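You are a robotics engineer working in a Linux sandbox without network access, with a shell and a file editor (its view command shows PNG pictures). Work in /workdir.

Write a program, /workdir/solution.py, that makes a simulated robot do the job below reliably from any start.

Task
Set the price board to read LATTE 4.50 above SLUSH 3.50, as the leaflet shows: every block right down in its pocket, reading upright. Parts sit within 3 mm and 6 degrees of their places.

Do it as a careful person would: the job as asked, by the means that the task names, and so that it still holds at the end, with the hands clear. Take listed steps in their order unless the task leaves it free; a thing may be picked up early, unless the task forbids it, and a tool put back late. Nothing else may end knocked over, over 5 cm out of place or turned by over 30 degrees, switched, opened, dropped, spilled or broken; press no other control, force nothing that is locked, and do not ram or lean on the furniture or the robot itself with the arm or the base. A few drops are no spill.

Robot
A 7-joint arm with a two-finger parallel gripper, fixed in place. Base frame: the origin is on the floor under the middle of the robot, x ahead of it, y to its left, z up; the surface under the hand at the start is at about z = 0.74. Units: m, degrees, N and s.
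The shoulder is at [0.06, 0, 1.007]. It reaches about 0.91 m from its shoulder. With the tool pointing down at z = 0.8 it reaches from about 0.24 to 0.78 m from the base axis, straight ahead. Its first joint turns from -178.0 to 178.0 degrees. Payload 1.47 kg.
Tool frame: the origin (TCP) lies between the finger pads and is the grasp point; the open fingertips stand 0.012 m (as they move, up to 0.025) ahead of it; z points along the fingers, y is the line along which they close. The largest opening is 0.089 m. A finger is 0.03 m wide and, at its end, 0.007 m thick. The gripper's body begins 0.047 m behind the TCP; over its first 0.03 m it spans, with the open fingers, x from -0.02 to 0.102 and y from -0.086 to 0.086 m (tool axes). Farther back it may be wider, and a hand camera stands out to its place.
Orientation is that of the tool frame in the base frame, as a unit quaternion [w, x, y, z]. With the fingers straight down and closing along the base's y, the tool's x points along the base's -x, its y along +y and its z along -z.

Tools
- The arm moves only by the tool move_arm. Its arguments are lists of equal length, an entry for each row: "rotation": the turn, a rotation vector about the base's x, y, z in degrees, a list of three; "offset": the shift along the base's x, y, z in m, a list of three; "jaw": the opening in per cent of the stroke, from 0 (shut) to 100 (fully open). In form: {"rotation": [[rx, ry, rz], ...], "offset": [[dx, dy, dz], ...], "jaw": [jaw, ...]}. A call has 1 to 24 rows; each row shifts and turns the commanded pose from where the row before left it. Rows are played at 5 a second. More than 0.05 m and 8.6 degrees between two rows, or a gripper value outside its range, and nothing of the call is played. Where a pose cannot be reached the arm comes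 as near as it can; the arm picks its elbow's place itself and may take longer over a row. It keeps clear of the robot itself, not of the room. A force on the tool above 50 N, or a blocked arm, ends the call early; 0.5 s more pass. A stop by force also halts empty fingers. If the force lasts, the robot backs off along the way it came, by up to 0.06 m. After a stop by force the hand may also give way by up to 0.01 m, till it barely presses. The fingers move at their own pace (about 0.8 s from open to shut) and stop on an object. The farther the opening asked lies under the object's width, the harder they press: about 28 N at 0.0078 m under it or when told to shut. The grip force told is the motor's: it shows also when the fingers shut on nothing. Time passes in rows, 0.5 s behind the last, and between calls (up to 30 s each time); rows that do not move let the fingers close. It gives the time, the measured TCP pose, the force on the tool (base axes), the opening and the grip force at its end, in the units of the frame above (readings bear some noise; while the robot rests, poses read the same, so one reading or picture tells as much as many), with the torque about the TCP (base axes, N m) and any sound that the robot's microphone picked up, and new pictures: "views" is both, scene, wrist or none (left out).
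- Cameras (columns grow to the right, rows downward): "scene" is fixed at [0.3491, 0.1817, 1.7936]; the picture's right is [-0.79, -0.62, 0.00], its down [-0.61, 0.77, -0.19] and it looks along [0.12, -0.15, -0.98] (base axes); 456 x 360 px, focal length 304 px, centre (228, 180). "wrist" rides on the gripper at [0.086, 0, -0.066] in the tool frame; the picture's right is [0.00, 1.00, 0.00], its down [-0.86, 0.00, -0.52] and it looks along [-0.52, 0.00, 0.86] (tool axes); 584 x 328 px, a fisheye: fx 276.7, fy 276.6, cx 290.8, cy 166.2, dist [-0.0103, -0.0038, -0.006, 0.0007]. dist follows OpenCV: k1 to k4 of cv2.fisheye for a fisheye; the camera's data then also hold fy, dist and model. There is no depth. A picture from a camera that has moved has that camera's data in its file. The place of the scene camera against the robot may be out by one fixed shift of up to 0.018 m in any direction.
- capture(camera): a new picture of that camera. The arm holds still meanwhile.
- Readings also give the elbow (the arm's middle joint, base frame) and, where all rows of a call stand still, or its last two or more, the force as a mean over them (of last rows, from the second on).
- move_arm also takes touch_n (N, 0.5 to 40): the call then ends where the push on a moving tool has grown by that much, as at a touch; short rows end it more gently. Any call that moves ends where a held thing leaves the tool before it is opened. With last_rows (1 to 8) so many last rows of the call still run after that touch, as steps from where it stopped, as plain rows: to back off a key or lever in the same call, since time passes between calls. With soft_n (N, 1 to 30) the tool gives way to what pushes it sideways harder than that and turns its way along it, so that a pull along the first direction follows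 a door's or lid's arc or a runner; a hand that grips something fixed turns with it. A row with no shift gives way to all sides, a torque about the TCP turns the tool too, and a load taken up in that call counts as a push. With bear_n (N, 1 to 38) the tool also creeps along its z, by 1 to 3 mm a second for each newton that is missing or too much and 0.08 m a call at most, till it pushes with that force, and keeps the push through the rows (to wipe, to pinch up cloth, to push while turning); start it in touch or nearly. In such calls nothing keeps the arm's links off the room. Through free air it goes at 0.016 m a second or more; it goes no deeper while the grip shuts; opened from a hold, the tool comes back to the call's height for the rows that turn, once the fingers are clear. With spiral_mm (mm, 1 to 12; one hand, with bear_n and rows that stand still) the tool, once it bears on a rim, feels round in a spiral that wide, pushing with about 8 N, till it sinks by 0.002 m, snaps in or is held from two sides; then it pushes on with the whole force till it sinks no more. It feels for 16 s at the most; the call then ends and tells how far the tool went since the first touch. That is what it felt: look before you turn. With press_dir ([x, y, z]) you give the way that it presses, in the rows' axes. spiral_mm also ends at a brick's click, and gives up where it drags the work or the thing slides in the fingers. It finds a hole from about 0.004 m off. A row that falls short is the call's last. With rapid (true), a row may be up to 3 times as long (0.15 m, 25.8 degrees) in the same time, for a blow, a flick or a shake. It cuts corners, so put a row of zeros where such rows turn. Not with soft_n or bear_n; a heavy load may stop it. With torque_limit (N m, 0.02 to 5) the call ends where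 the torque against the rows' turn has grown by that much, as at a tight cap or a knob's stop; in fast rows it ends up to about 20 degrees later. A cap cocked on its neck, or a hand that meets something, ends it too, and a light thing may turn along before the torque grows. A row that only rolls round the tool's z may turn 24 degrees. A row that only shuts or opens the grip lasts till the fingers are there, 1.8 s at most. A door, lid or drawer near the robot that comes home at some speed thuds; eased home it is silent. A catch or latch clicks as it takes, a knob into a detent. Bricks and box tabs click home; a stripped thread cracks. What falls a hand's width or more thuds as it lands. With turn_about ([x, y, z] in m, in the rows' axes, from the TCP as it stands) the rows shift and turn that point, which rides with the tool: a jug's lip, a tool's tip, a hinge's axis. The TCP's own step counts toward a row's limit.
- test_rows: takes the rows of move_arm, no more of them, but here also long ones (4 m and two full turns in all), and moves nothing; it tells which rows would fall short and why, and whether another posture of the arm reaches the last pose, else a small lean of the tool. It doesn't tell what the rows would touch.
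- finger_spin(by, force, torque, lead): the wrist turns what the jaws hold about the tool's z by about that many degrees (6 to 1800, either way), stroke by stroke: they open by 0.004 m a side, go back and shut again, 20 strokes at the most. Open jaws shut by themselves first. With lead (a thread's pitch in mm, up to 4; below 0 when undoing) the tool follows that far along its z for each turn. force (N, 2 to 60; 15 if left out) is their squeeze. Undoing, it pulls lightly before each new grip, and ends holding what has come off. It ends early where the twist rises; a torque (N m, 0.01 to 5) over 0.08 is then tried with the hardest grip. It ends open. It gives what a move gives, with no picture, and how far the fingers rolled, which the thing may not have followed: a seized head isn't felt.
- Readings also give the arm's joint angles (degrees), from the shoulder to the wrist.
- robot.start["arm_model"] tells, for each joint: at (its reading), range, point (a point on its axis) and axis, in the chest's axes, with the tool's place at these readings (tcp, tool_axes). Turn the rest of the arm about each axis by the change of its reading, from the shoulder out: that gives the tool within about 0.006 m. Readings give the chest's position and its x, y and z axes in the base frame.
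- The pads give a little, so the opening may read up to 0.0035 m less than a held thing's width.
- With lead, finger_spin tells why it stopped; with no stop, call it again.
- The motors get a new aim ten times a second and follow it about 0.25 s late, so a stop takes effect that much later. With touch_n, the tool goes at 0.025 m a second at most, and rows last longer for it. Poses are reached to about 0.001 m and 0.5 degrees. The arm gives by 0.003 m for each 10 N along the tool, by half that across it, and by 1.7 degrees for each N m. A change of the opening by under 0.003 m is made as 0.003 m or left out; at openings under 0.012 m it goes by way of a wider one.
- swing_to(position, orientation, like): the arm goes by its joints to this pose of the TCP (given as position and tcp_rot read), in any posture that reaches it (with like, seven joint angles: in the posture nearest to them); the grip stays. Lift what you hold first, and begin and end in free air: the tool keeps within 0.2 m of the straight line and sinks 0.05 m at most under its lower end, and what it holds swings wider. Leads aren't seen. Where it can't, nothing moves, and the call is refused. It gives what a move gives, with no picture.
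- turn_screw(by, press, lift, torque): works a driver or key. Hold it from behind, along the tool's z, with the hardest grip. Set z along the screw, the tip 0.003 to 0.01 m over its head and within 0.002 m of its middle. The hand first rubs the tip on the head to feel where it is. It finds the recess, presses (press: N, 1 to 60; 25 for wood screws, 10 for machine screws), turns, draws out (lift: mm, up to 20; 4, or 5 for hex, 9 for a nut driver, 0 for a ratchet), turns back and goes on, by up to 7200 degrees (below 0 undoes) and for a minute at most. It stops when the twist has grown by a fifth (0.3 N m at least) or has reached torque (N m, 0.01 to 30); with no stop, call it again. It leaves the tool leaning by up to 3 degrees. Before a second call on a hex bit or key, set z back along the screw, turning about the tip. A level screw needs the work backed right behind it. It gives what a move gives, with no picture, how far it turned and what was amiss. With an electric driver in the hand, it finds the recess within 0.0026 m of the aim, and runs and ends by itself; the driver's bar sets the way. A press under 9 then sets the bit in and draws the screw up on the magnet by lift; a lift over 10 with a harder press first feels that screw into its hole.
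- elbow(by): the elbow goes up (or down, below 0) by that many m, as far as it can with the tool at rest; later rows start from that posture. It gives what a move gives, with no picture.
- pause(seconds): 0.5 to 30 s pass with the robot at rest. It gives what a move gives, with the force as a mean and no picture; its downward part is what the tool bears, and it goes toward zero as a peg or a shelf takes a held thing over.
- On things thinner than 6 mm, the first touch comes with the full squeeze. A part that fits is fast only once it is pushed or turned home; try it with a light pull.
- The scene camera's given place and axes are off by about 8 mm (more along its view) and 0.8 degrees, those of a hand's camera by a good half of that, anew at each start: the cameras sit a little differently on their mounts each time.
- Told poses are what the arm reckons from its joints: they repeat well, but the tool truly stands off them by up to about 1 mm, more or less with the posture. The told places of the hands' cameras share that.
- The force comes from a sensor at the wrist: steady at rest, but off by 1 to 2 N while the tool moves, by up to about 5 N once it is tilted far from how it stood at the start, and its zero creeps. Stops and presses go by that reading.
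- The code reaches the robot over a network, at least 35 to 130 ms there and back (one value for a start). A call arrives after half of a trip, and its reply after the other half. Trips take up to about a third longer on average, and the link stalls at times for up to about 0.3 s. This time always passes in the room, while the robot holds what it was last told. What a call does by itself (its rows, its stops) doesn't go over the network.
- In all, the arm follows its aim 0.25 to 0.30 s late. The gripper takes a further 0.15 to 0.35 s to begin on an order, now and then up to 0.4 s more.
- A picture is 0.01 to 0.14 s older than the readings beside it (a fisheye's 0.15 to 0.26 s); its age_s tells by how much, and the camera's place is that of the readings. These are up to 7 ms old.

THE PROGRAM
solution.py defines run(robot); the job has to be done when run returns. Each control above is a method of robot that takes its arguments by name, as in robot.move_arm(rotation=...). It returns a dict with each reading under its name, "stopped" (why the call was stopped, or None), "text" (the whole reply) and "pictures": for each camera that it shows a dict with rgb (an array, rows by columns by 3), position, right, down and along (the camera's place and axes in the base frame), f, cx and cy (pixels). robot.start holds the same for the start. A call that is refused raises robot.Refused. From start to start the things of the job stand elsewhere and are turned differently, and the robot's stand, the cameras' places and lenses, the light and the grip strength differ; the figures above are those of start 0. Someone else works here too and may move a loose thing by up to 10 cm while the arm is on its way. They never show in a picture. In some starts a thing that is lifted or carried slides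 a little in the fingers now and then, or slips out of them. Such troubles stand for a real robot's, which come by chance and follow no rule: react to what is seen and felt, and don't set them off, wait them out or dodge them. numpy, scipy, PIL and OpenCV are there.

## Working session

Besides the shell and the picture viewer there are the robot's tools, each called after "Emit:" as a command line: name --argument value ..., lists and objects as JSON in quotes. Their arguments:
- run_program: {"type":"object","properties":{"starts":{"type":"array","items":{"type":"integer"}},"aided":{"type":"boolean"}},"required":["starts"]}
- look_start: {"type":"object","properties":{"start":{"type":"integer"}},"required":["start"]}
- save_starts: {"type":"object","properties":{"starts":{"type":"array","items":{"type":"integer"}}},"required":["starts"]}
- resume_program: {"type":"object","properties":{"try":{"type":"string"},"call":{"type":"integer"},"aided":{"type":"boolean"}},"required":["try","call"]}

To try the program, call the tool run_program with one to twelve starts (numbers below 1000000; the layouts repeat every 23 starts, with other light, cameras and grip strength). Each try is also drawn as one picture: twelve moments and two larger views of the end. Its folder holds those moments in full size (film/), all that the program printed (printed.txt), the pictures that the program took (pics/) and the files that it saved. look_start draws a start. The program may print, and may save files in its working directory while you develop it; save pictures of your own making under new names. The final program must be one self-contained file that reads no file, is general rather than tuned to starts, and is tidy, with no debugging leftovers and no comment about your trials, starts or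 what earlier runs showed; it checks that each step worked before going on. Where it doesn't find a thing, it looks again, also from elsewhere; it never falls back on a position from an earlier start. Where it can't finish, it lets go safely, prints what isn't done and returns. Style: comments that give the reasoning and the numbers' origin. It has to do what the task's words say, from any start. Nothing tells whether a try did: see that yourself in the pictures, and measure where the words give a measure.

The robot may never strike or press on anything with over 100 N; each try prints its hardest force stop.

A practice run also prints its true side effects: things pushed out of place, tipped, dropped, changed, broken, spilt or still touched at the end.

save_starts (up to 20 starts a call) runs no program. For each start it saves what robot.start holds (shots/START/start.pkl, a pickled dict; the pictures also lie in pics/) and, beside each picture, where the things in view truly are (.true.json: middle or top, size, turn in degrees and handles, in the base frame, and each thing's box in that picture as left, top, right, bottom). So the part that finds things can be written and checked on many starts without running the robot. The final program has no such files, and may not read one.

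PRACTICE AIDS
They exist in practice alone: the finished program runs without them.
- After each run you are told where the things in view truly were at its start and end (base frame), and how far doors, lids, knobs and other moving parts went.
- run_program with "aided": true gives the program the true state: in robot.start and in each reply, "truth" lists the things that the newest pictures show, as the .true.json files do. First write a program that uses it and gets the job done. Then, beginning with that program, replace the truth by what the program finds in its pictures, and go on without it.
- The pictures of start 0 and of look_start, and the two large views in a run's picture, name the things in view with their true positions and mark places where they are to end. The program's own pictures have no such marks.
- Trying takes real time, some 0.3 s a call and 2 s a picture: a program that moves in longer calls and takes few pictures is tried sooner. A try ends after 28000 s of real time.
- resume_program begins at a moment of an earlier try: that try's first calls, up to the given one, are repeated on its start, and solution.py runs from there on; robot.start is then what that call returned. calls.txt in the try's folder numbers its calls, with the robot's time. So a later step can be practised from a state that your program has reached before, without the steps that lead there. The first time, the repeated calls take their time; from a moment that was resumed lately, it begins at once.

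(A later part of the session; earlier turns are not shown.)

```bash
cd /workdir && cat src/a_iglyphs.py src/f_blocks* src/g_arm*
```

```text
# The glyphs' outlines (then their holes) in 0.1 mm on the block's face, traced from
# averaged close-ups. The S is wider in its lower bowl, which tells which way up it is.
GLYPHS = {
    "L": "-81,-116 92,-116 92,-78 -34,-78 -34,116 -81,116",
    "A": "-106,-102 -59,-102 -42,-50 33,-50 50,-100 91,-100 18,99 -30,99 / 24,-18 -33,-18 -5,69",
    "T": "-102,80 -26,80 -26,-116 22,-116 22,79 98,79 98,117 -102,117",
    "E": "-84,-106 88,-106 88,-72 -39,-72 -39,-15 73,-15 73,19 -38,19 -38,73 83,73 83,107 -84,107",
    "S": "-45,104 -68,88 -79,67 -81,43 -72,16 -43,-4 34,-24 48,-37 51,-51 46,-63 31,-74 -6,-77 -32,-70 "
         "-51,-47 -59,-46 -90,-51 -83,-73 -65,-94 -29,-109 25,-111 59,-101 81,-86 93,-65 95,-35 86,-10 "
         "59,10 -22,30 -36,42 -38,59 -25,76 10,79 32,72 49,51 79,55 88,60 83,78 65,97 40,108 -6,111",
    "U": "45,97 45,-37 29,-59 3,-69 -28,-63 -46,-39 -45,97 -55,102 -82,101 -85,89 -85,-35 -77,-62 "
         "-61,-83 -30,-97 15,-99 50,-89 75,-68 86,-36 87,92 83,103 53,103",
    "H": "-85,-98 -45,-98 -45,-13 42,-14 42,-98 83,-98 83,99 43,99 43,21 -44,21 -44,100 -85,100",
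    "4": "-105,-37 -105,-77 9,-77 9,-129 59,-129 59,-77 93,-77 93,-38 59,-38 59,128 2,128 / 9,-37 "
         "-63,-37 9,73",
    "5": "-74,119 -83,-6 -74,-12 -39,-12 -9,4 18,2 37,-16 42,-45 34,-72 12,-87 -16,-86 -31,-75 -41,-59 "
         "-51,-56 -86,-59 -89,-69 -83,-87 -65,-110 -32,-125 10,-129 46,-120 71,-103 87,-78 95,-47 "
         "90,-8 75,21 46,41 8,46 -32,34 -29,81 -27,89 -19,93 73,92 80,101 79,125 68,130 -70,131",
    "3": "-48,124 -68,112 -84,92 -92,68 -83,61 -45,58 -30,85 -12,91 8,90 22,81 29,63 26,41 10,27 "
         "-30,22 -32,-7 -27,-18 8,-20 26,-30 35,-45 33,-68 20,-84 -3,-90 -30,-83 -48,-53 -87,-57 "
         "-94,-62 -94,-73 -80,-102 -56,-121 -19,-131 30,-129 63,-114 78,-96 86,-75 88,-53 82,-28 "
         "69,-12 41,4 74,32 81,58 80,80 69,105 45,124 14,132 -25,131",
    "0": "-47,121 -74,94 -89,44 -91,-20 -83,-68 -64,-106 -37,-126 4,-132 41,-121 68,-92 83,-45 85,22 "
         "77,73 56,110 26,127 -9,130 / 13,89 25,77 32,57 35,14 34,-37 28,-66 19,-84 2,-91 -17,-88 "
         "-29,-77 -36,-58 -40,-22 -37,60 -25,84 -6,92",
}
SAME_UPSIDE_DOWN = "H0"


# ------------------------------------------------------------------------- the blocks
FACE = np.array([27.5, 37.5]) * MM                       # the top's flat part; its edges are rounded
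PRINT_AREA = np.array([24, 32]) * MM                     # holds every glyph, clear of those edges


class Glyph:
    """One character: its ink as a picture, and its outline as edge points."""
    STEP, HALF = 0.25 * MM, 120                          # the ink picture's pixel and half size

    def __init__(self, outlines):
        loops = [np.array([[*map(int, point.split(",")), 0] for point in loop.split()]) * 0.1 * MM
                 for loop in outlines.split("/")]
        ink = np.zeros((2 * self.HALF + 1,) * 2, np.uint8)
        cv2.fillPoly(ink, [np.round(self.pixels(loop) * 16).astype(np.int32) for loop in loops], 1, shift=4)
        self.ink = ink.astype(np.float32)
        self.middle = (np.argwhere(ink).mean(0)[::-1] - self.HALF) * self.STEP
        lines = []
        for loop in loops:
            for start, end in zip(loop, np.roll(loop, -1, 0)):
                out = np.cross(UP, unit(end - start))
                if sample(self.ink, self.pixels((start + end) / 2 + 0.6 * MM * out)) > 0.5:
                    out = -out
                count = max(1, round(np.linalg.norm(end - start) / (2.5 * MM)) - 1)
                lines.append(Edges.line(start, end, out, GREY, count))
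        self.edges = Edges.joined(lines)

    def pixels(self, points):
        return points[..., :2] / self.STEP + self.HALF

    def ink_at(self, points, blur):
        return sample(cv2.GaussianBlur(self.ink, (0, 0), blur / self.STEP), self.pixels(points))


ALPHABET = {char: Glyph(outlines) for char, outlines in GLYPHS.items()}


@dataclass
class Block:
    char: str
    pose: Pose
    likeness: float             # correlation of the face with its glyph, 1 at best
    lead: float                 # the next best reading's misfit over this one's
    distance: float             # from the camera that saw it


class FirstGuess:
    """Every glyph at every 5 degrees about its ink's middle, to compare with a top view."""
    HALF = 24                                            # 1 mm pixels

    def __init__(self):
        ticks = np.arange(-self.HALF, self.HALF + 1) * MM
        around = grid(ticks, ticks, [0.0])
        self.names, inks, areas = [], [], []
        for char, glyph in ALPHABET.items():
            yaws = np.arange(0, 180 if char in SAME_UPSIDE_DOWN else 360, 5)
            local = np.stack([around @ turn("z", yaw) for yaw in yaws]) + [*glyph.middle, 0]
            self.names += [(char, yaw) for yaw in yaws]
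            inks.append(glyph.ink_at(local, 1.3 * MM))
            areas.append((abs(local[..., :2]) < PRINT_AREA / 2).all(-1))
        self.areas = np.concatenate(areas).astype(np.float32)
        self.counts = self.areas.sum(1)
        inks = np.concatenate(inks) * self.areas
        self.inks = unit((inks - (inks.sum(1) / self.counts)[:, None]) * self.areas).astype(np.float32)

    def readings(self, patch):
        """The likeliest (char, yaw) pairs for a patch about a blot of ink."""
        patch = patch.ravel()
        variance = self.areas @ patch ** 2 - (self.areas @ patch) ** 2 / self.counts
        scores = -(self.inks @ patch) / np.sqrt(np.maximum(variance, 1e-9))
        chosen = []
        for k in np.argsort(-scores)[:40]:
            char, yaw = self.names[k]
            is_new = all(char != c or abs(wrap(yaw - y)) > 30 for c, y in chosen)
            if is_new and scores[k] > max(0.55, scores.max() - 0.15) and len(chosen) < 4:
                chosen.append((char, yaw))
        return chosen


FIRST_GUESS = FirstGuess()


def likeness(view, char, pose):
    """How well the face at that pose agrees with the glyph, apart from uneven light."""
    points = grid(*(np.arange(-size / 2, size / 2, 0.5 * MM) for size in PRINT_AREA), [0.0])
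    green = view.sample(view.rgb[..., 1] ** 2.2, pose(points))
    x, y = points[:, :2].T / PRINT_AREA[:, None]
    light = np.column_stack([np.ones_like(x), x, y, x * x, y * y])
    ink = ALPHABET[char].ink_at(points, 1.2 * view.pixel_size(pose.p))

    def left_over(model):
        return np.linalg.norm(green - model @ np.linalg.lstsq(model, green, rcond=None)[0])

    unexplained = left_over(np.column_stack([light, light[:, :3] * ink[:, None]])) / (left_over(light) + 1e-9)
    return np.sqrt(max(0.0, 1 - unexplained ** 2))


def fit_block(view, char, guess, expected, reaches, mask=None, aloft=False):
    """Fits the glyph's outline and those edges of the face that stand against the background.

    Aloft, the block's lower edges are free of shadow and are fitted too.
    """
    rim = Edges.joined([Edges.line(a, b, -out, YELLOW, 8) for a, b, out in sides(FACE)])
    foot = Edges(rim.points - BLOCK[2] * UP, rim.along, np.tile(UP, (len(rim.points), 1)), rim.signal)

    def edges_at(pose):
        facing = (unit(rim.points - pose.inverse()(view.camera.p)) * rim.across).sum(1)
        edges = Edges.joined([ALPHABET[char].edges, rim.subset(facing < 0), foot.subset((facing > 0.2) & aloft)])
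        return edges.subset(view.shows(pose(edges.points), mask))

    return fit_edges(view, guess, edges_at, expected, reaches)


def both_ways(char, pose):
    return [(char, pose), (char, pose @ Pose.level([0, 0, 0], 180))]


def read_block(view, readings, expected, mask=None):
    """The best of several (char, rough pose) readings of one face, or None if none is good."""
    fitted = []
    for char, guess in readings:
        reach = np.clip(2.5 * MM / view.pixel_size(guess.p), 2.0, 5.0)
        pose = fit_block(view, char, guess, expected, (reach, reach, 2, 1.5), mask).pose
        fitted.append((likeness(view, char, pose), char, pose))
    fitted.sort(key=lambda entry: -entry[0])
    if not fitted or fitted[0][0] < 0.9:
        return None
    score, char, pose = fitted[0]
    lead = (1 - (fitted[1][0] if len(fitted) > 1 else 0)) / (1 - score + 1e-6)
    return Block(char, pose, score, lead, np.linalg.norm(pose.p - view.camera.p))


def find_blocks(view, middle, half_size, expected, wanted=lambda point: True, mask=None):
    """Reads the faces that lie about level with middle, within half_size of it."""
    top = TopView(middle, half_size, MM)
    pixels = view.project(top.points)
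    green = sample(view.rgb[..., 1], pixels)
    mask = view.clear if mask is None else mask
    # Red and black ink are both dark in green; closing the strokes over gives the bare wood.
    bare = cv2.morphologyEx(green, cv2.MORPH_CLOSE, cv2.getStructuringElement(cv2.MORPH_ELLIPSE, (9, 9)))
    wooden = cv2.dilate(sample(view.warmth(), pixels), np.ones((7, 7))) > 0.2
    pale = bare > 0.6 * np.median(view.rgb[..., 1][view.clear])
    ink = (green < 0.75 * bare) & wooden & pale & (sample(mask.astype(np.float32), pixels) > 0.99)
    _, _, stats, middles = cv2.connectedComponentsWithStats(ink.astype(np.uint8))
    blocks, size = [], 2 * FIRST_GUESS.HALF + 1
    for (_, _, width, height, area), (column, row) in zip(stats[1:], middles[1:]):
        point = top.points[0, 0] + np.array([row, column, 0]) * MM
        if not (50 < area < 500 and 10 < min(width, height) and max(width, height) < 40 and wanted(point)):
            continue
        if unit(view.camera.p - point)[2] < 0.55:        # too aslant to read
            continue
        readings = []
        for char, yaw in FIRST_GUESS.readings(cv2.getRectSubPix(green, (size, size), (column, row))):
            guess = Pose.level(point, yaw) @ Pose.level([*-ALPHABET[char].middle, 0])
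            readings.append((char, guess))
        block = read_block(view, readings, expected, mask)
        if block and view.shows(block.pose(box_corners([*PRINT_AREA, 0])), mask).all():
            blocks.append(block)
    return blocks


# ---------------------------------------------------------------------------- the arm
SHOULDER = np.array([0.06, 0.0, 1.007])
ROW_SHIFT, ROW_TURN, ROWS_PER_CALL = 0.04, 7.5, 24       # a little under move_arm's limits
MOST_TWIST = 150                                         # the last joint ends at 175


class Trouble(Exception):
    """A step didn't work; the job goes on from what a new look shows."""


def hand_pose(p, heading, lean=0.0, roll=0.0):
    """Fingers down and the camera's side towards heading; lean tips the fingers that way."""
    return Pose(turn("ZYX", [heading, -lean, 180 + roll]), np.array(p, float))


def bearing(p):
    return np.degrees(np.arctan2(p[1] - SHOULDER[1], p[0] - SHOULDER[0]))


def radius(p):
    return np.linalg.norm((p - SHOULDER)[:2])


def polar(distance, angle, height):
    return np.r_[SHOULDER[:2], height] + turn("z", angle)[:, 0] * distance


def twist(tool):
    """The heading against the arm's own direction: about what the last joint has to turn."""
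    return wrap(tool.yaw - bearing(tool.p))


def angles(tool):
    """Heading, lean and roll. The heading is unwrapped as the last joint has it."""
    _, pitch, roll = Rotation.from_matrix(tool.R).as_euler("ZYX", degrees=True)
    return np.array([bearing(tool.p) + twist(tool), -pitch, wrap(roll - 180)])


def reach_to_spare(tool):
    """By the arm's model: 0.649 from shoulder to wrist, which is 0.247 back and 0.076 aside."""
    wrist = tool([0, 0, -0.247]) - SHOULDER
    along = wrist @ tool.R[:, 2]
    return 0.649 - np.hypot(along, np.linalg.norm(np.cross(wrist, tool.R[:, 2])) - 0.076)


def can_reach(tool):
    return reach_to_spare(tool) > 6 * MM and radius(tool.p) > 0.22 and abs(twist(tool)) < MOST_TWIST


def path(stops, step=ROW_SHIFT):
    """Poses a row apart on straight lines through the stops, without the first."""
    poses = []
    for start, end in zip(stops, stops[1:]):
        first, last = np.r_[start.p, angles(start)], np.r_[end.p, angles(end)]
        change = np.linalg.norm((last - first).reshape(2, 3), axis=1)
        count = int(max(change[0] / step, change[1] / ROW_TURN)) + 1
        poses += [hand_pose(at[:3], *at[3:]) for at in np.linspace(first, last, count + 1)[1:]]
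    return poses


class Arm:
    """The robot's calls in terms of poses. Each move starts from the measured pose."""

    def __init__(self, robot):
        self.robot = robot
        self.mount = Pose.level([0, 0, 0])
        self.opening = STROKE
        self.note(robot.start)

    def call(self, control, **arguments):
        try:
            reply = control(**arguments)
        except self.robot.Refused as refusal:
            raise Trouble(f"refused: {refusal}") from refusal
        self.note(reply)
        return reply

    def note(self, reply):
        w, x, y, z = reply["tcp_rot"]
        self.tool = Pose(Rotation.from_quat([x, y, z, w]).as_matrix(), np.array(reply["position"]))
        self.width, self.stopped = reply["width"], reply["stopped"]

    def play(self, poses, still=0, **options):
        """Plays a row for each pose, then still ones; ends at the first call that is stopped."""
        rows = [(Rotation.from_matrix(b.R @ a.R.T).as_rotvec(degrees=True).tolist(), (b.p - a.p).tolist())
                for a, b in zip([self.tool] + poses, poses)] + [([0, 0, 0], [0, 0, 0])] * still
        for k in range(0, len(rows), ROWS_PER_CALL):
            rotation, offset = map(list, zip(*rows[k:k + ROWS_PER_CALL]))
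            reply = self.call(self.robot.move_arm, rotation=rotation, offset=offset,
                              jaw=[100 * self.opening / STROKE] * len(offset), **options)
            if self.stopped:
                break
        return reply

    def go(self, *stops, within=2.5 * MM):
        """Through free air. A move ends about 0.5 mm off; another one halves that."""
        for way in (stops, stops[-1:], stops[-1:]):
            self.play(path([self.tool, *way]), still=2)
            if self.stopped:
                raise Trouble(self.stopped)
            miss = (stops[-1].inverse() @ self.tool).vector()
            if np.linalg.norm(miss[:2]) < within and abs(miss[2]) < 2 * MM and max(abs(miss[3:])) < 0.03:
                return
        if np.linalg.norm(miss[:3]) > 4 * MM or max(abs(miss[3:])) > 0.05:
            raise Trouble("a pose is out of reach")

    def feel(self, target, beyond=None, force=4.0):
        """To target and then gently on to beyond; tells whether it touched on the way.

        The sensor is up to 2 N off while the hand moves.
        """
        self.play(path([self.tool, target]) + (path([target, beyond], 2 * MM) if beyond else []), touch_n=force)
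        return bool(self.stopped)

    def push(self, force):
        """Straight down, and eases off again.

        The arm gives by about 0.6 mm for each newton, and not in line: aimed straight
        down it would also shove the board outwards with half that force.
        """
        inwards = -turn("z", bearing(self.tool.p))[:, 0]
        return self.feel(self.tool.shifted(0.039 * unit(0.3 * inwards - UP)), force=force)

    def grip(self, opening):
        self.opening = opening
        self.play([], still=1)

    def swing(self, target, posture):
        x, y, z, w = Rotation.from_matrix(target.R).as_quat()
        self.call(self.robot.swing_to, position=target.p.tolist(), orientation=[w, x, y, z], like=posture)

    def look(self):
        """The hand creeps for a second after a move, and a picture is 0.2 s older than its pose."""
        picture = self.play([], still=1, views="wrist")["pictures"]["wrist"]
        return View(picture, self.tool, self.width, self.mount)
```

```bash
cd /workdir && cat src/h_scene* src/i_plan* src/j_job*
```

```text
# ------------------------------------------------------------------ what stands where
LYING = freedom(3 * MM, 1 * MM, 0.2, 4)                  # a block flat on the table
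ANYHOW = freedom(6 * MM, 8 * MM, 12, 5)


class Scene:
    def __init__(self):
        self.table = TABLE_GUESS
        self.board = self.leaflet = None
        self.loose = []                                  # blocks that aren't in their pockets
        self.filled = set()                              # pockets whose blocks are home

    def clearance(self, points, but=None):
        """The least distance from points to all that is known, but for one loose block."""
        least = points[:, 2].min() - self.table
        if self.leaflet:
            x, y, z = self.leaflet.inverse()(points).T
            beyond = np.max([abs(x) - LEAFLET_WIDTH / 2, (LEAFLET_LEAN * z - y) / np.hypot(1, LEAFLET_LEAN),
                             y - LEAFLET_DEPTH, z - LEAFLET_HEIGHT], 0)
            least = min(least, beyond.min() - 8 * MM)    # its place is known less well than the rest
        low = points[points[:, 2] < self.table + 0.08]
        boxes = [(self.board, BOARD)] + [(pocket_pose(self.board, index), BLOCK) for index in self.filled]
        for pose, size in boxes + [(block.pose, BLOCK) for block in self.loose if block is not but]:
            near = low[(abs(low[:, :2] - pose.p[:2]) < size.max() / 2 + 0.04).all(1)]
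            if len(near):
                least = min(least, box_distance(pose.inverse()(near), size).min())
        return least

    def room(self, poses, points, but=None):
        """The least clearance of points that ride with the tool through poses."""
        return self.clearance(np.vstack([pose(points) for pose in poses]), but)

    def over_board(self, point, margin=0.0):
        return (abs(self.board.inverse()(point))[:2] < BOARD[:2] / 2 + margin).all()

    def free_pockets(self, char):
        return [index for index, wanted in enumerate(TEXT) if wanted == char and index not in self.filled]

    def missing(self):
        """The characters that are neither home nor known to lie somewhere."""
        return [char for char in sorted(set(TEXT))
                if sum(block.char == char for block in self.loose) < len(self.free_pockets(char))]

    def forget(self, block):
        self.loose = [other for other in self.loose if other is not block]

    def remember(self, block):
        """Takes the place of what was seen there before, unless that was seen from much nearer."""
        if any(np.linalg.norm(pocket_pose(self.board, index).p - block.pose.p) < 0.008 for index in self.filled):
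            return
        for old in self.loose[:]:
            if np.linalg.norm(old.pose.p - block.pose.p) < 0.015:
                if block.distance > 1.2 * old.distance and np.linalg.norm(old.pose.p - block.pose.p) < 0.005:
                    return
                self.forget(old)
        self.loose.append(block)

    def update_blocks(self, view, middle, half_size):
        """Takes in the blocks that lie on the table, and forgets those in whose place it is bare."""
        warmth = view.warmth()
        for old in self.loose[:]:
            face = old.pose(grid([-0.008, 0, 0.008], [-0.012, 0, 0.012], [0.0]))
            if view.shows(face).all() and view.sample(warmth, face).max() < 0.12:
                self.forget(old)
        for block in find_blocks(view, np.r_[middle[:2], self.table + BLOCK[2]], half_size, LYING,
                                 lambda point: not self.over_board(point)):
            self.remember(block)

    def update_fallen(self, view):
        """Takes in blocks that lie on the board or on seated blocks, or lean on them."""
        for block in find_blocks(view, self.board.p + BLOCK[2] * UP, 0.25, ANYHOW,
                                 lambda point: self.over_board(point, 0.03)):
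            if self.over_board(block.pose.p) or block.pose.tilt > 10:
                self.remember(block)


# --------------------------------------------------------------------------- planning
SQUEEZE = 0.016                 # asked under the block's width: twice what the full 28 N needs
OVERLAP = 9.5 * MM              # of pad and block; the fingertips end 1.5 mm over the board
HOVER = 0.045                   # over a grasp: clear of seated blocks, and all in the picture
LEAST_ROOM, GOOD_ROOM = 1.5 * MM, 5 * MM
BLOCK_POINTS = box_surface(*[(-size / 2, size / 2) for size in BLOCK[:2]], (-BLOCK[2], 0), 0.01)


@dataclass(frozen=True)
class Grasp:
    """How the fingers take a block."""
    quarter: int                # quarter turns from the block's x to the hand's heading
    lean: float                 # gives reach, and lifts the camera clear of the leaflet
    shift: float                # along the pads, away from a neighbour
    skew: float                 # off the block's axes; the closing fingers turn it straight
    gap: float                  # between each open pad and the block

    @property
    def size(self):
        return BLOCK[0] if self.quarter % 2 else BLOCK[1]

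    @property
    def opening(self):
        skew, other = np.radians(abs(self.skew)), BLOCK[:2].sum() - self.size
        return round(self.size * np.cos(skew) + other * np.sin(skew) + 2 * self.gap, 3)

    @property
    def sets(self):
        """Only upright fingers on the block's head and foot have room between its neighbours."""
        return self.quarter % 2 == 0 and self.lean == 0 and self.skew == 0

    @property
    def cost(self):
        return ((0 if self.sets else 10) + self.lean / 10 + abs(self.shift) / (3 * MM) + abs(self.skew) / 2
                + (self.gap < 6 * MM))

    def tool(self, block):
        """The tool's pose on a block at that pose. A leaning pad goes deeper, with its corner."""
        hand = hand_pose([0, 0, 0], 0, self.lean)
        tip_middle = [self.shift + min(self.lean, 30) / 30 * 7 * MM, 0,
                      FINGER_WIDTH / 2 * np.sin(np.radians(self.lean)) - OVERLAP - min(self.lean, 20) / 20 * 5 * MM]
        hand = hand.shifted(tip_middle - hand([0, 0, tip_length(self.size)]))
        return block @ Pose.level([0, 0, 0], 90 * self.quarter + self.skew) @ hand

    def in_hand(self):
        """The block's pose in the tool, once the fingers have turned it straight."""
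        return replace(self, skew=0).tool(Pose.level([0, 0, 0])).inverse()

    def hover(self, block):
        """Drawn back as far as it leans, so that the block shows in front of the fingers."""
        tool = self.tool(block)
        return tool.shifted(HOVER * (UP - tool.R[:, 2] * [1, 1, 0]))


GRASPS = sorted((Grasp(*choice) for choice in product(
    range(4), (0, 10, 20, 30, 40, 50), np.array([0, 4, -4, 8, -8]) * MM, (0, 12, -12, 24, -24), (7 * MM, 3.5 * MM))),
    key=lambda grasp: grasp.cost)


def grasp_room(scene, block, grasp):
    """The open hand's clearance on its way to the block; below 0 if it can't get there."""
    tool, hover = grasp.tool(block.pose), grasp.hover(block.pose)
    if not (can_reach(tool) and can_reach(hover)):
        return -np.inf
    # The table and the board are well known, and the fingertips are meant to come close to them.
    poses = path([hover, tool.shifted(2 * MM * UP)], 0.008)
    return scene.room(poses, hand_points(grasp.opening), but=block)


def best_grasp(scene, block, grasps=GRASPS, limit=np.inf):
    """The grasp that costs least, with want of room counted in, and that cost; None if over limit."""
    best = None
    for grasp in grasps:
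        if grasp.cost >= limit:
            break
        room = grasp_room(scene, block, grasp)
        cost = grasp.cost + max(0, GOOD_ROOM - room) / MM
        if room > LEAST_ROOM and cost < limit:
            best, limit = grasp, cost
    return best, limit


def route(scene, start, end, points):
    """Stops on a free way to end: straight, else higher or nearer the robot than the leaflet."""
    def drawn_in(tool, rise):
        return Pose(tool.R, polar(min(radius(tool.p), 0.52), bearing(tool.p), tool.p[2] + rise))

    up = 0.03 * UP
    routes = [[end], [start.shifted(up), end.shifted(up), end],
              [drawn_in(start, 0.01), end], [drawn_in(end, 0.01), end],
              [start.shifted(up), drawn_in(start, 0.05), drawn_in(end, 0.05), end.shifted(up), end]]
    wanted = min(8 * MM, scene.room([start, end], points) - 1 * MM)
    for stops in routes:
        poses = path([start, *stops], 0.015)
        if min(map(reach_to_spare, poses)) > 0 and scene.room(poses, points) > wanted:
            return stops
    raise Trouble("there is no free way")


def spare_place(scene, held, tool, width):
    """The nearest free pose on the table at which the held block can be left for a grasp that sets it."""
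    heading = held.pose.inverse().yaw                    # the hand's, against the block's x
    places = [Pose.level(polar(distance, angle, scene.table + BLOCK[2]), angle + swing - heading)
              for swing, distance, angle in product((0, -45, 45), np.arange(0.36, 0.69, 0.04), range(-45, 60, 4))]
    for place in sorted(places, key=lambda place: np.linalg.norm(place.p - tool.p)):
        there = place @ held.pose.inverse()
        if (can_reach(there) and scene.clearance(place(BLOCK_POINTS * [1, 1, 0])) > 0.015
                and scene.room([there.shifted(3 * MM * UP)], hand_points(round(width + 0.012, 3))) > GOOD_ROOM
                and best_grasp(scene, replace(held, pose=place), limit=0.1)[0]):
            return place
    raise Trouble("there is no free place for the block")


# ---------------------------------------------------------------------------- the job
SETTING_FORCE = 18              # N; at about 20 N the block slides in the fingers
PRESSING_FORCE = 36             # N; the task gives up to 35 N for a push fit
MOST_TROUBLES = 25


class Job:
    def __init__(self, robot):
        self.arm, self.scene = Arm(robot), Scene()
        self.held = None                                 # a Block, with its pose in the tool

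    def move(self, target):
        points = hand_points(round(max(self.arm.width, self.arm.opening), 3))
        if self.held:
            points = np.vstack([points, self.held.pose(BLOCK_POINTS)])
        self.arm.go(*route(self.scene, self.arm.tool, target, points))

    def rise(self, by):
        self.arm.go(self.arm.tool.shifted(by * UP))

    def look_from(self, tool):
        self.move(tool)
        return self.arm.look()

    def track_board(self, view, hiding=()):
        scene = self.scene
        level = Pose.level([*scene.board.p[:2], scene.table + BOARD[2]], scene.board.yaw)
        board = track_board(view, level, freedom(3 * MM, 1 * MM, 0.15, 1), scene.filled,
                            [*hiding, *(block.pose for block in scene.loose)])
        if board is None:
            raise Trouble("the board isn't where it was")
        scene.board = board

    # ---------------------------------------------------------------- getting to know it
    def survey_poses(self, aside=0):
        """Two arcs, whose pictures together cover all that the arm can reach."""
        arcs = ((0.42, 25, (45, 5, -35)), (0.58, 42, (-30, 5, 40)))
        return [hand_pose(polar(distance, angle + aside, self.scene.table + 0.23), angle + aside, lean)
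                for distance, lean, bearings in arcs for angle in bearings]

    def survey(self, aside=0):
        views = []
        for tool in self.survey_poses(aside):
            self.arm.go(tool)
            views.append(self.arm.look())
        return views

    def get_ready(self):
        arm, scene = self.arm, self.scene
        arm.swing(hand_pose([0.45, 0.05, 1.0], 0), posture=[0, 0, 0, 100, 0, 80, 0])
        views = self.survey()
        scene.board = search_board(views, scene.table)
        scene.leaflet = search_leaflet(views, scene.board, scene.table)
        top = self.feel_board()
        scene.table = top - BOARD[2]
        scene.board = scene.board.shifted((top - scene.board.p[2]) * UP)
        arm.opening = STROKE
        close, boards = [], []
        for heading, lean, height in ((0, 0, 0.1), (80, 0, 0.12), (0, 30, 0.12), (-80, 25, 0.09), (-80, 0, 0.12)):
            view = self.look_from(hand_pose(scene.board.p + [-0.02, 0, height], heading, lean))
            board = track_board(view, scene.board, freedom(6 * MM, 5 * MM, 0.6, 1))
            if board:
                close.append(view)
                boards.append(board)
        arm.mount, scene.board, misfits = calibrate(close, boards, top)
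        for view in views:
            view.camera = view.told @ arm.mount
            scene.update_blocks(view, view.camera.p, 0.36)
        scene.leaflet = search_leaflet(views, scene.board, scene.table)
        self.misfits = misfits

    def feel_board(self):
        """The height of the board's top, from a touch with shut fingers between the two "$"."""
        spot = self.scene.board(DOLLARS.mean(0))
        self.arm.opening = 0.0
        self.move(hand_pose(spot + (tip_length(0) + 0.025) * UP, 0))
        if not self.arm.feel(self.arm.tool.shifted(-0.039 * UP)):
            raise Trouble("the board wasn't felt")
        top = self.arm.tool.p[2] - tip_length(0)
        self.rise(0.04)
        return top

    def take_stock(self):
        """Finds the board again, and looks from one place after another till no block is missing."""
        arm, scene = self.arm, self.scene
        arm.opening = STROKE
        self.rise(max(0.0, scene.table + 0.13 - arm.tool.p[2]))
        here = polar(min(radius(arm.tool.p), 0.6), bearing(arm.tool.p), scene.table + 0.15)
        views = [self.look_from(hand_pose(here, bearing(here), 20))]
        views.append(self.look_from(hand_pose(scene.board.p + [-0.03, 0, 0.15], 0, 20)))
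        try:
            self.track_board(views[-1])
        except Trouble:
            views = self.survey()
            scene.board = search_board(views, scene.table)
            self.track_board(self.look_from(hand_pose(scene.board.p + [-0.03, 0, 0.15], 0, 20)))
        further = self.survey_poses() + self.survey_poses(15)
        while views or (further and scene.missing()):
            view = views.pop() if views else self.look_from(further.pop(0))
            scene.update_blocks(view, view.camera.p, 0.36)
            scene.update_fallen(view)

    # -------------------------------------------------------------------- taking a block
    def choose(self):
        """The block that is easiest to take, and how; one that lies on the board goes first."""
        scene = self.scene
        wanted = [block for block in scene.loose if scene.free_pockets(block.char)]
        for blocks in ([block for block in wanted if scene.over_board(block.pose.p, 0.015)], wanted):
            choice, limit = None, np.inf
            for block in blocks:
                grasp, limit = best_grasp(scene, block, limit=limit)
                choice = (block, grasp) if grasp else choice
            if choice:
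                return choice
        raise Trouble("no block is in sight and reach")

    def take(self, block, grasp):
        """Gives the grasp used, or None if a close look calls for another plan."""
        arm, scene = self.arm, self.scene
        arm.opening = grasp.opening
        view = self.look_from(grasp.hover(block.pose))
        scene.forget(block)
        scene.update_blocks(view, block.pose.p, 0.15)
        if block.pose.p[2] > scene.table + BLOCK[2] + 3 * MM:
            again = read_block(view, both_ways(block.char, block.pose), ANYHOW)
            if again:
                scene.remember(again)
        there = [other for other in scene.loose if np.linalg.norm(other.pose.p - block.pose.p) < 0.015]
        if not there:
            raise Trouble(f"the {block.char} isn't where it was")
        block = there[0]
        grasp, _ = best_grasp(scene, block)
        if grasp is None or not scene.free_pockets(block.char):
            return None
        off = (arm.tool.inverse() @ grasp.hover(block.pose)).vector()
        if np.linalg.norm(off[:3]) > 0.025 or np.linalg.norm(off[3:]) > 0.3:
            return None
        if np.linalg.norm(off[:3]) > 4 * MM or np.linalg.norm(off[3:]) > 0.05 or arm.opening != grasp.opening:
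            arm.opening = grasp.opening
            arm.go(grasp.hover(block.pose))
        scene.forget(block)
        if arm.feel(grasp.tool(block.pose)):
            raise Trouble("the fingers met something")
        arm.grip(grasp.size - SQUEEZE)
        if abs(arm.width - grasp.size) > 3.5 * MM:
            raise Trouble(f"the fingers didn't get the {block.char}")
        self.held = replace(block, pose=grasp.in_hand())
        self.rise(HOVER)
        return grasp

    def let_go(self):
        self.arm.grip(self.arm.width + 0.012)
        self.held = None
        self.rise(HOVER)

    def put_aside(self):
        """Sets the held block down where upright fingers can take it by its head and foot."""
        arm, scene, held = self.arm, self.scene, self.held
        place = spare_place(scene, held, arm.tool, arm.width)
        tool = place @ held.pose.inverse()
        self.move(tool.shifted(HOVER * UP))
        if not arm.feel(tool.shifted(4 * MM * UP), tool.shifted(-6 * MM * UP)):
            raise Trouble("the table wasn't felt")
        self.let_go()
        scene.remember(Block(held.char, place, held.likeness, held.lead, 1.0))

    # ------------------------------------------------------------------- setting a block
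    def sight(self, resting):
        """Measures the board and the held block, which may have slid, in one picture.

        A picture leaves the block's distance open by 1 to 2 mm. Resting on the board,
        its height is known, and with that its place to about 0.3 mm.
        """
        view, char = self.arm.look(), self.held.char
        last = view.tool @ self.held.pose
        self.track_board(view, [last])
        if resting:
            last = last.shifted((self.scene.board.p[2] + BLOCK[2] - last.p[2]) * UP)
        way = last.R[:, 0] if resting else last.R[:, 2]
        guess = max((last.shifted(slide * MM * way) for slide in range(-8, 9)),
                    key=lambda pose: likeness(view, char, pose))
        fit = fit_block(view, char, guess, freedom(1 * MM, (0.05 if resting else 0.7) * MM, 1, 0.5),
                        (5, 3, 2, 2), aloft=True)
        if fit.share < 0.6:
            raise Trouble(f"the {char} doesn't sit in the fingers as it did")
        self.held.pose = view.tool.inverse() @ fit.pose

    def set_block(self):
        arm, scene = self.arm, self.scene
        index = scene.free_pockets(self.held.char)[0]

        def over_pocket(gap, aside=0.0):
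            block = pocket_pose(scene.board, index, BLOCK[2] + gap) @ Pose.level([0, aside, 0])
            return block @ self.held.pose.inverse()

        def gap():
            return (arm.tool.p - over_pocket(0).p)[2]

        # The first touch is on the strip between the rows, where the block is sure to rest on the top.
        strip = -np.sign(POCKETS[index, 1]) * 8 * MM
        self.move(over_pocket(0.037, strip))
        self.sight(resting=False)
        if not arm.feel(over_pocket(5 * MM, strip), over_pocket(-6 * MM, strip)) or gap() > 5 * MM:
            raise Trouble("the block didn't come to rest on the board")
        for _ in range(4):
            self.sight(resting=True)
            arm.go(arm.tool.shifted(3 * MM * UP), over_pocket(3 * MM), within=0.35 * MM)
            arm.feel(over_pocket(2 * MM), over_pocket(-6 * MM))
            self.ev('touch', gap=gap(), off=(pocket_pose(scene.board, index).inverse() @ arm.tool @ self.held.pose).vector(), index=index)
            if gap() < -0.6 * MM:                        # the mouth is 1.4 mm deep
                break
        arm.push(SETTING_FORCE)
        self.let_go()
        self.see_home(index)

    def see_home(self, index):
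        """Looks how the block under the hand sits, and presses it if it stands in the mouth."""
        scene = self.scene
        for presses_left in (2, 1, 0):
            view = self.arm.look()
            guess = pocket_pose(scene.board, index, STANDS_PROUD + 2 * MM)
            self.track_board(view, [guess])
            block = read_block(view, [(TEXT[index], guess)], freedom(2 * MM, 4 * MM, 3, 2))
            if block is None:
                raise Trouble(f"the {TEXT[index]} isn't at its pocket")
            off = pocket_pose(scene.board, index).inverse() @ block.pose
            if np.linalg.norm(off.p[:2]) > 2.5 * MM or off.tilt > 5:
                break
            if off.p[2] < 1.5 * MM:
                scene.filled.add(index)
                return
            if presses_left:
                self.press(index)
        scene.remember(block)

    def press(self, index):
        arm = self.arm
        opening, hover = arm.opening, arm.tool
        arm.grip(0.012)
        top = pocket_pose(self.scene.board, index, BLOCK[2]).p
        arm.go(hand_pose(top + (tip_length(0.012) + 4 * MM) * UP, arm.tool.yaw))
        arm.feel(arm.tool.shifted(-0.013 * UP))
        arm.push(PRESSING_FORCE)
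        arm.go(hover)
        arm.grip(opening)

    # ------------------------------------------------------------------------ the whole
    def step(self):
        grasp = self.take(*self.choose())
        if grasp and grasp.sets:
            self.set_block()
        elif grasp:
            self.put_aside()

    def recover(self):
        if self.held and self.arm.width > self.arm.opening + SQUEEZE / 2:
            self.rise(0.02)
            self.put_aside()
        self.held = None
        self.take_stock()

    def work(self):
        self.get_ready()
        troubles = 0
        while len(self.scene.filled) < len(TEXT) and troubles < 6:
            try:
                self.step()
            except Trouble as trouble:
                print(trouble)
                troubles += 1
                self.recover()
        self.move(hand_pose(self.scene.board.p + [-0.03, 0, 0.15], 0, 20))
```

```bash
cd /workdir && cat build.sh mkdev.sh logproxy.py devrun.py data.py cl.py trk.py t6.py; ls runs; ls runs/014_start1 runs/014_start1/* | head -60
```

```text
cat src/[a-z]_*.py > ${1:-lib.py}
sh build.sh && cat lib.py logproxy.py devrun.py > solution.py && python -c "import solution"

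# ======================= development only
import pickle
LOG = []
class Proxy:
    def __init__(s, robot):
        s._r = robot; s.start = robot.start; s.Refused = robot.Refused; s.tag = ''; s.truth = []
        LOG.append(('start', 'start', {}, robot.start))
    def __getattr__(s, name):
        f = getattr(s._r, name)
        def call(**k):
            d = f(**k)
            import sys
            fr = sys._getframe(1); names = []
            while fr and len(names) < 6:
                names.append(fr.f_code.co_name); fr = fr.f_back
            LOG.append((s.tag + '/' + '<'.join(names), name, k, d))
            s.truth = d.get('truth') or s.truth
            s.last = d
            return d
        return call
def mm(v, n=1): return ' '.join('%.*f' % (n, x * 1e3) for x in np.atleast_1d(v))
def pv(p): v = p.vector(); return '[%s|%s]' % (mm(v[:3], 2), ' '.join('%.1f' % x for x in np.degrees(v[3:])))
class DevJob(Job):
    def ev(self, kind, **k):
        if kind == 'touch': print('g%s(%s)' % (mm(k['gap']), mm(k['off'][:2])), end=' ')
        EV.append(dict(kind=kind, call=len(LOG) - 1, board=self.scene.board.vector(), filled=sorted(self.scene.filled), mount=self.arm.mount.vector(), table=self.scene.table, **k))
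    def get_ready(self):
        super().get_ready(); s = self.scene
        print('ready', len(LOG), pv(self.arm.mount), np.round(self.misfits, 1), mm(s.table), len(s.loose), s.missing(), s.leaflet and pv(s.leaflet))
    def take(self, block, grasp):
        c = len(LOG); g = super().take(block, grasp)
        print('\n%d %s' % (c, block.char), 'replan' if g is None else '' if g.sets else 'aside q%d l%d k%d' % (g.quarter, g.lean, g.skew), end=' ')
        return g
    def sight(self, resting):
        h0 = self.held.pose; super().sight(resting)
        self.ev('sight', char=self.held.char, held=self.held.pose.vector(), h0=h0.vector(), resting=resting)
        d = (h0.inverse() @ self.held.pose).vector()
        if abs(d[:3]).max() > 2.5 * MM or abs(d[3:]).max() > .05: print('SLID', pv(h0.inverse() @ self.held.pose), end=' ')
    def let_go(self):
        if EXTRA and self.scene.over_board(self.arm.tool.p):
            self.arm.look(); self.ev('pushed', char=self.held.char, held=self.held.pose.vector())
        super().let_go()
    def press(self, index):
        print('press', end=' '); super().press(index)
    def see_home(self, index):
        super().see_home(index); ok = index in self.scene.filled
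        self.ev('home' if ok else 'nothome', index=index); print('ok' if ok else 'NOTHOME', end=' ')
EV = []; EXTRA = False
def run(robot):
    job = DevJob(Proxy(robot))
    try: job.work()
    finally:
        pickle.dump(LOG, open('log.pkl', 'wb')); pickle.dump(EV, open('ev.pkl', 'wb'))
        print('\nfilled', len(job.scene.filled))
import pickle,glob,numpy as np,cv2,sys
from lib import *
I=Pose.level([0,0,0])
def mm(v, n=1): return ' '.join('%.*f' % (n, x * 1e3) for x in np.atleast_1d(v))
def pv(p): v = p.vector(); return '[%s|%s]' % (mm(v[:3], 2), ' '.join('%.1f' % x for x in np.degrees(v[3:])))
def tool_of(d):
    w,x,y,z=d['tcp_rot']; return Pose(Rotation.from_quat([x,y,z,w]).as_matrix(),np.array(d['position']))
def mk(d,mount=I): return View(d['pictures']['wrist'],tool_of(d),d['width'],mount)
def load(run): return [(t,d) for t,d in pickle.load(open(run+'/log.pkl','rb')) if 'wrist' in d.get('pictures',{})]
def rawlog(run): return pickle.load(open(glob.glob('runs/%s*'%run)[0]+'/log.pkl','rb'))
def pics(run,mount=I):
    "(call, tag, view) of each captured picture"
    out=[]
    for i,(tag,name,k,d) in enumerate(rawlog(run)):
        if 'position' in d: last=d
        if 'wrist' in d.get('pictures',{}) and i: out.append((i,tag,View(d['pictures']['wrist'],tool_of(last),last['width'],mount)))
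    return out
def save(n,im):
    if im.dtype!=np.uint8: im=(np.clip(im,0,1)*255).astype(np.uint8)
    cv2.imwrite('v/'+n+'.png',im[...,::-1] if im.ndim==3 else im)
def tile(ims,n):
    ims=list(ims)+[np.zeros_like(ims[0])]*(-len(ims)%n)
    return np.vstack([np.hstack(ims[i:i+n]) for i in range(0,len(ims),n)])
def draw(v,fits=(),k=2,gamma=.7):
    im=cv2.resize((v.rgb**gamma*255).astype(np.uint8),None,fx=k,fy=k,interpolation=cv2.INTER_CUBIC)
    cs,_=cv2.findContours(v.clear.astype(np.uint8),cv2.RETR_LIST,cv2.CHAIN_APPROX_NONE)
    cv2.drawContours(im,[c*k for c in cs],-1,(0,255,255),1)
    for f in fits:
        for p,m in zip(v.project(f.pose(f.edges.points)),f.matched):
            cv2.circle(im,tuple(np.round(((p+.5)*k-.5)*16).astype(int)),16,(0,255,0) if m else (255,0,255),-1,cv2.LINE_AA,4)
    return im
def evs(run): return pickle.load(open(glob.glob('runs/%s*'%run)[0]+'/ev.pkl','rb'))
def mount_of(run):
    E=evs(run)
    if E: return Pose.from_vector(E[0]['mount'])
    import re
    n=[float(x) for x in re.findall(r'-?\d+\.\d+',open(glob.glob('runs/%s*'%run)[0]+'/printed.txt').readline())[:6]]
    return Pose.from_vector([*np.array(n[:3])*1e-3,*np.radians(n[3:])])
def zoom(v,c,fits,k=4,r=(75,60)):
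    u=np.round(v.project(c)).astype(int); im=draw(v,fits,k=k,gamma=.8)
    im=np.pad(im,((600,600),(600,600),(0,0)))
    return im[600+(u[1]-r[1])*k:600+(u[1]+r[1])*k,600+(u[0]-r[0])*k:600+(u[0]+r[0])*k]
from data import *
L=rawlog(sys.argv[1]); a,b=int(sys.argv[2]),int(sys.argv[3]); last={}
for i,(tag,name,k,d) in enumerate(L):
    ch=''
    for x in d.get('truth') or []:
        pass
    if a<=i<=b and 'position' in d:
        t=tool_of(d); tg=[n for n in tag.strip('/').split('<') if n not in('call','play')]
        tr=[x for x in (d.get('truth') or []) if 'board' in x['name'] or abs(x['centre'][2]-.749)>.002 and abs(x['centre'][2]-.764)>.0015 and 'block' in x['name']] if 'wrist' in d.get('pictures',{}) else []
        print(i,'<'.join(tg[:3]),mm(t.p,0),np.round(angles(t)).astype(int),mm(d['width']),d['force'],(d['stopped'] or '')[8:45],' '.join('%s%s%d'%(x['name'][:3],x['centre'],x['yaw']) for x in tr))
from data import *
L=rawlog(sys.argv[1]); a,b=int(sys.argv[2]),int(sys.argv[3]); c=None
for i,(tag,name,k,d) in enumerate(L):
    if 'position' not in d: continue
    t=tool_of(d)
    if name!='move_arm': c=t; continue
    for r,o in zip(k['rotation'],k['offset']): c=Pose(Rotation.from_rotvec(r,degrees=True).as_matrix()@c.R,c.p+o)
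    if a<=i<=b: print(i,tag[:24],mm(np.sum(k['offset'],0)),'| at',mm(t.p),'| err',mm(t.p-c.p),np.round(Rotation.from_matrix(t.R@c.R.T).as_rotvec(degrees=True),1),d['force'],'S' if d['stopped'] else '',d['joint angles'])
    if d['stopped']: c=Pose(c.R,np.r_[c.p[:2],t.p[2]])
from data import *
import json,time
def scene_of(i):
    T={tuple(x['centre']):x for c in('scene','wrist') for x in json.load(open(f'shots/{i}/pics/000_{c}.true.json'))['things']}
    s=Scene()
    for x in T.values():
        if 'board' in x['name']: s.board=Pose.level(np.add(x['centre'],[0,0,.011]),x['yaw'])
        elif 'block' in x['name']: s.loose.append(Block('L',Pose.level(np.add(x['centre'],[0,0,.009]),x['yaw']),1,5,.2))
        elif 'leaflet' in x['name']: s.leaflet=Pose.level([*x['centre'][:2],.74],x['yaw'])@Pose.level([0,-.0965,0])
    return s
if __name__=='__main__':
  for i in range(23):
    s=scene_of(i); out=[]; t0=time.time(); n=0
    while s.loose:
        best=(None,None); lim=np.inf
        for b in s.loose:
            g,c=best_grasp(s,b,limit=lim)
            if g: best=(b,g); lim=c
        b,g=best
        if not b: out.append('STUCK%d'%len(s.loose)); break
        s.loose=[o for o in s.loose if o is not b]
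        if g.sets: out.append('.' if lim==0 else '%.0f'%lim)
        else:
            try: pl=spare_place(s,b,g); d='%.2f'%np.linalg.norm(pl.p-b.pose.p)
            except Trouble: d='NONE'
            out.append('[q%d l%d s%d k%d %s]'%(g.quarter,g.lean,g.shift*1e3,g.skew,d))
        s.filled.add(n); n+=1
    print(i,'L' if s.leaflet else '-',''.join(out),'%.0fs'%(time.time()-t0))
002_start1
004_start0
005_start0
006_start0
007_start1
007_start13
007_start18
007_start3
007_start5
007_start6
008_start0
009_start0
010_start0
011_start0
012_start0
013_start1
013_start6
014_start1
014_start6
runs/014_start1/calls.txt
runs/014_start1/ev.pkl
runs/014_start1/film.png
runs/014_start1/log.pkl
runs/014_start1/printed.txt
runs/014_start1/solution.py

runs/014_start1:
calls.txt
ev.pkl
film
film.png
log.pkl
pics
printed.txt
solution.py

runs/014_start1/film:
00_0s.png
01_40s.png
02_79s.png
03_115s.png
04_163s.png
05_228s.png
06_317s.png
07_438s.png
08_604s.png
09_707s.png
10_829s.png
11_928s.png

runs/014_start1/pics:
000_scene.json
000_scene.png
000_wrist.json
000_wrist.png
004_wrist.json
004_wrist.png
006_wrist.json
006_wrist.png
009_wrist.json
009_wrist.png
011_wrist.json
011_wrist.png
014_wrist.json
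014_wrist.png
016_wrist.json
016_wrist.png
022_wrist.json
022_wrist.png
025_wrist.json
025_wrist.png
028_wrist.json
028_wrist.png
030_wrist.json
030_wrist.png
033_wrist.json
033_wrist.png
035_wrist.json
035_wrist.png
```

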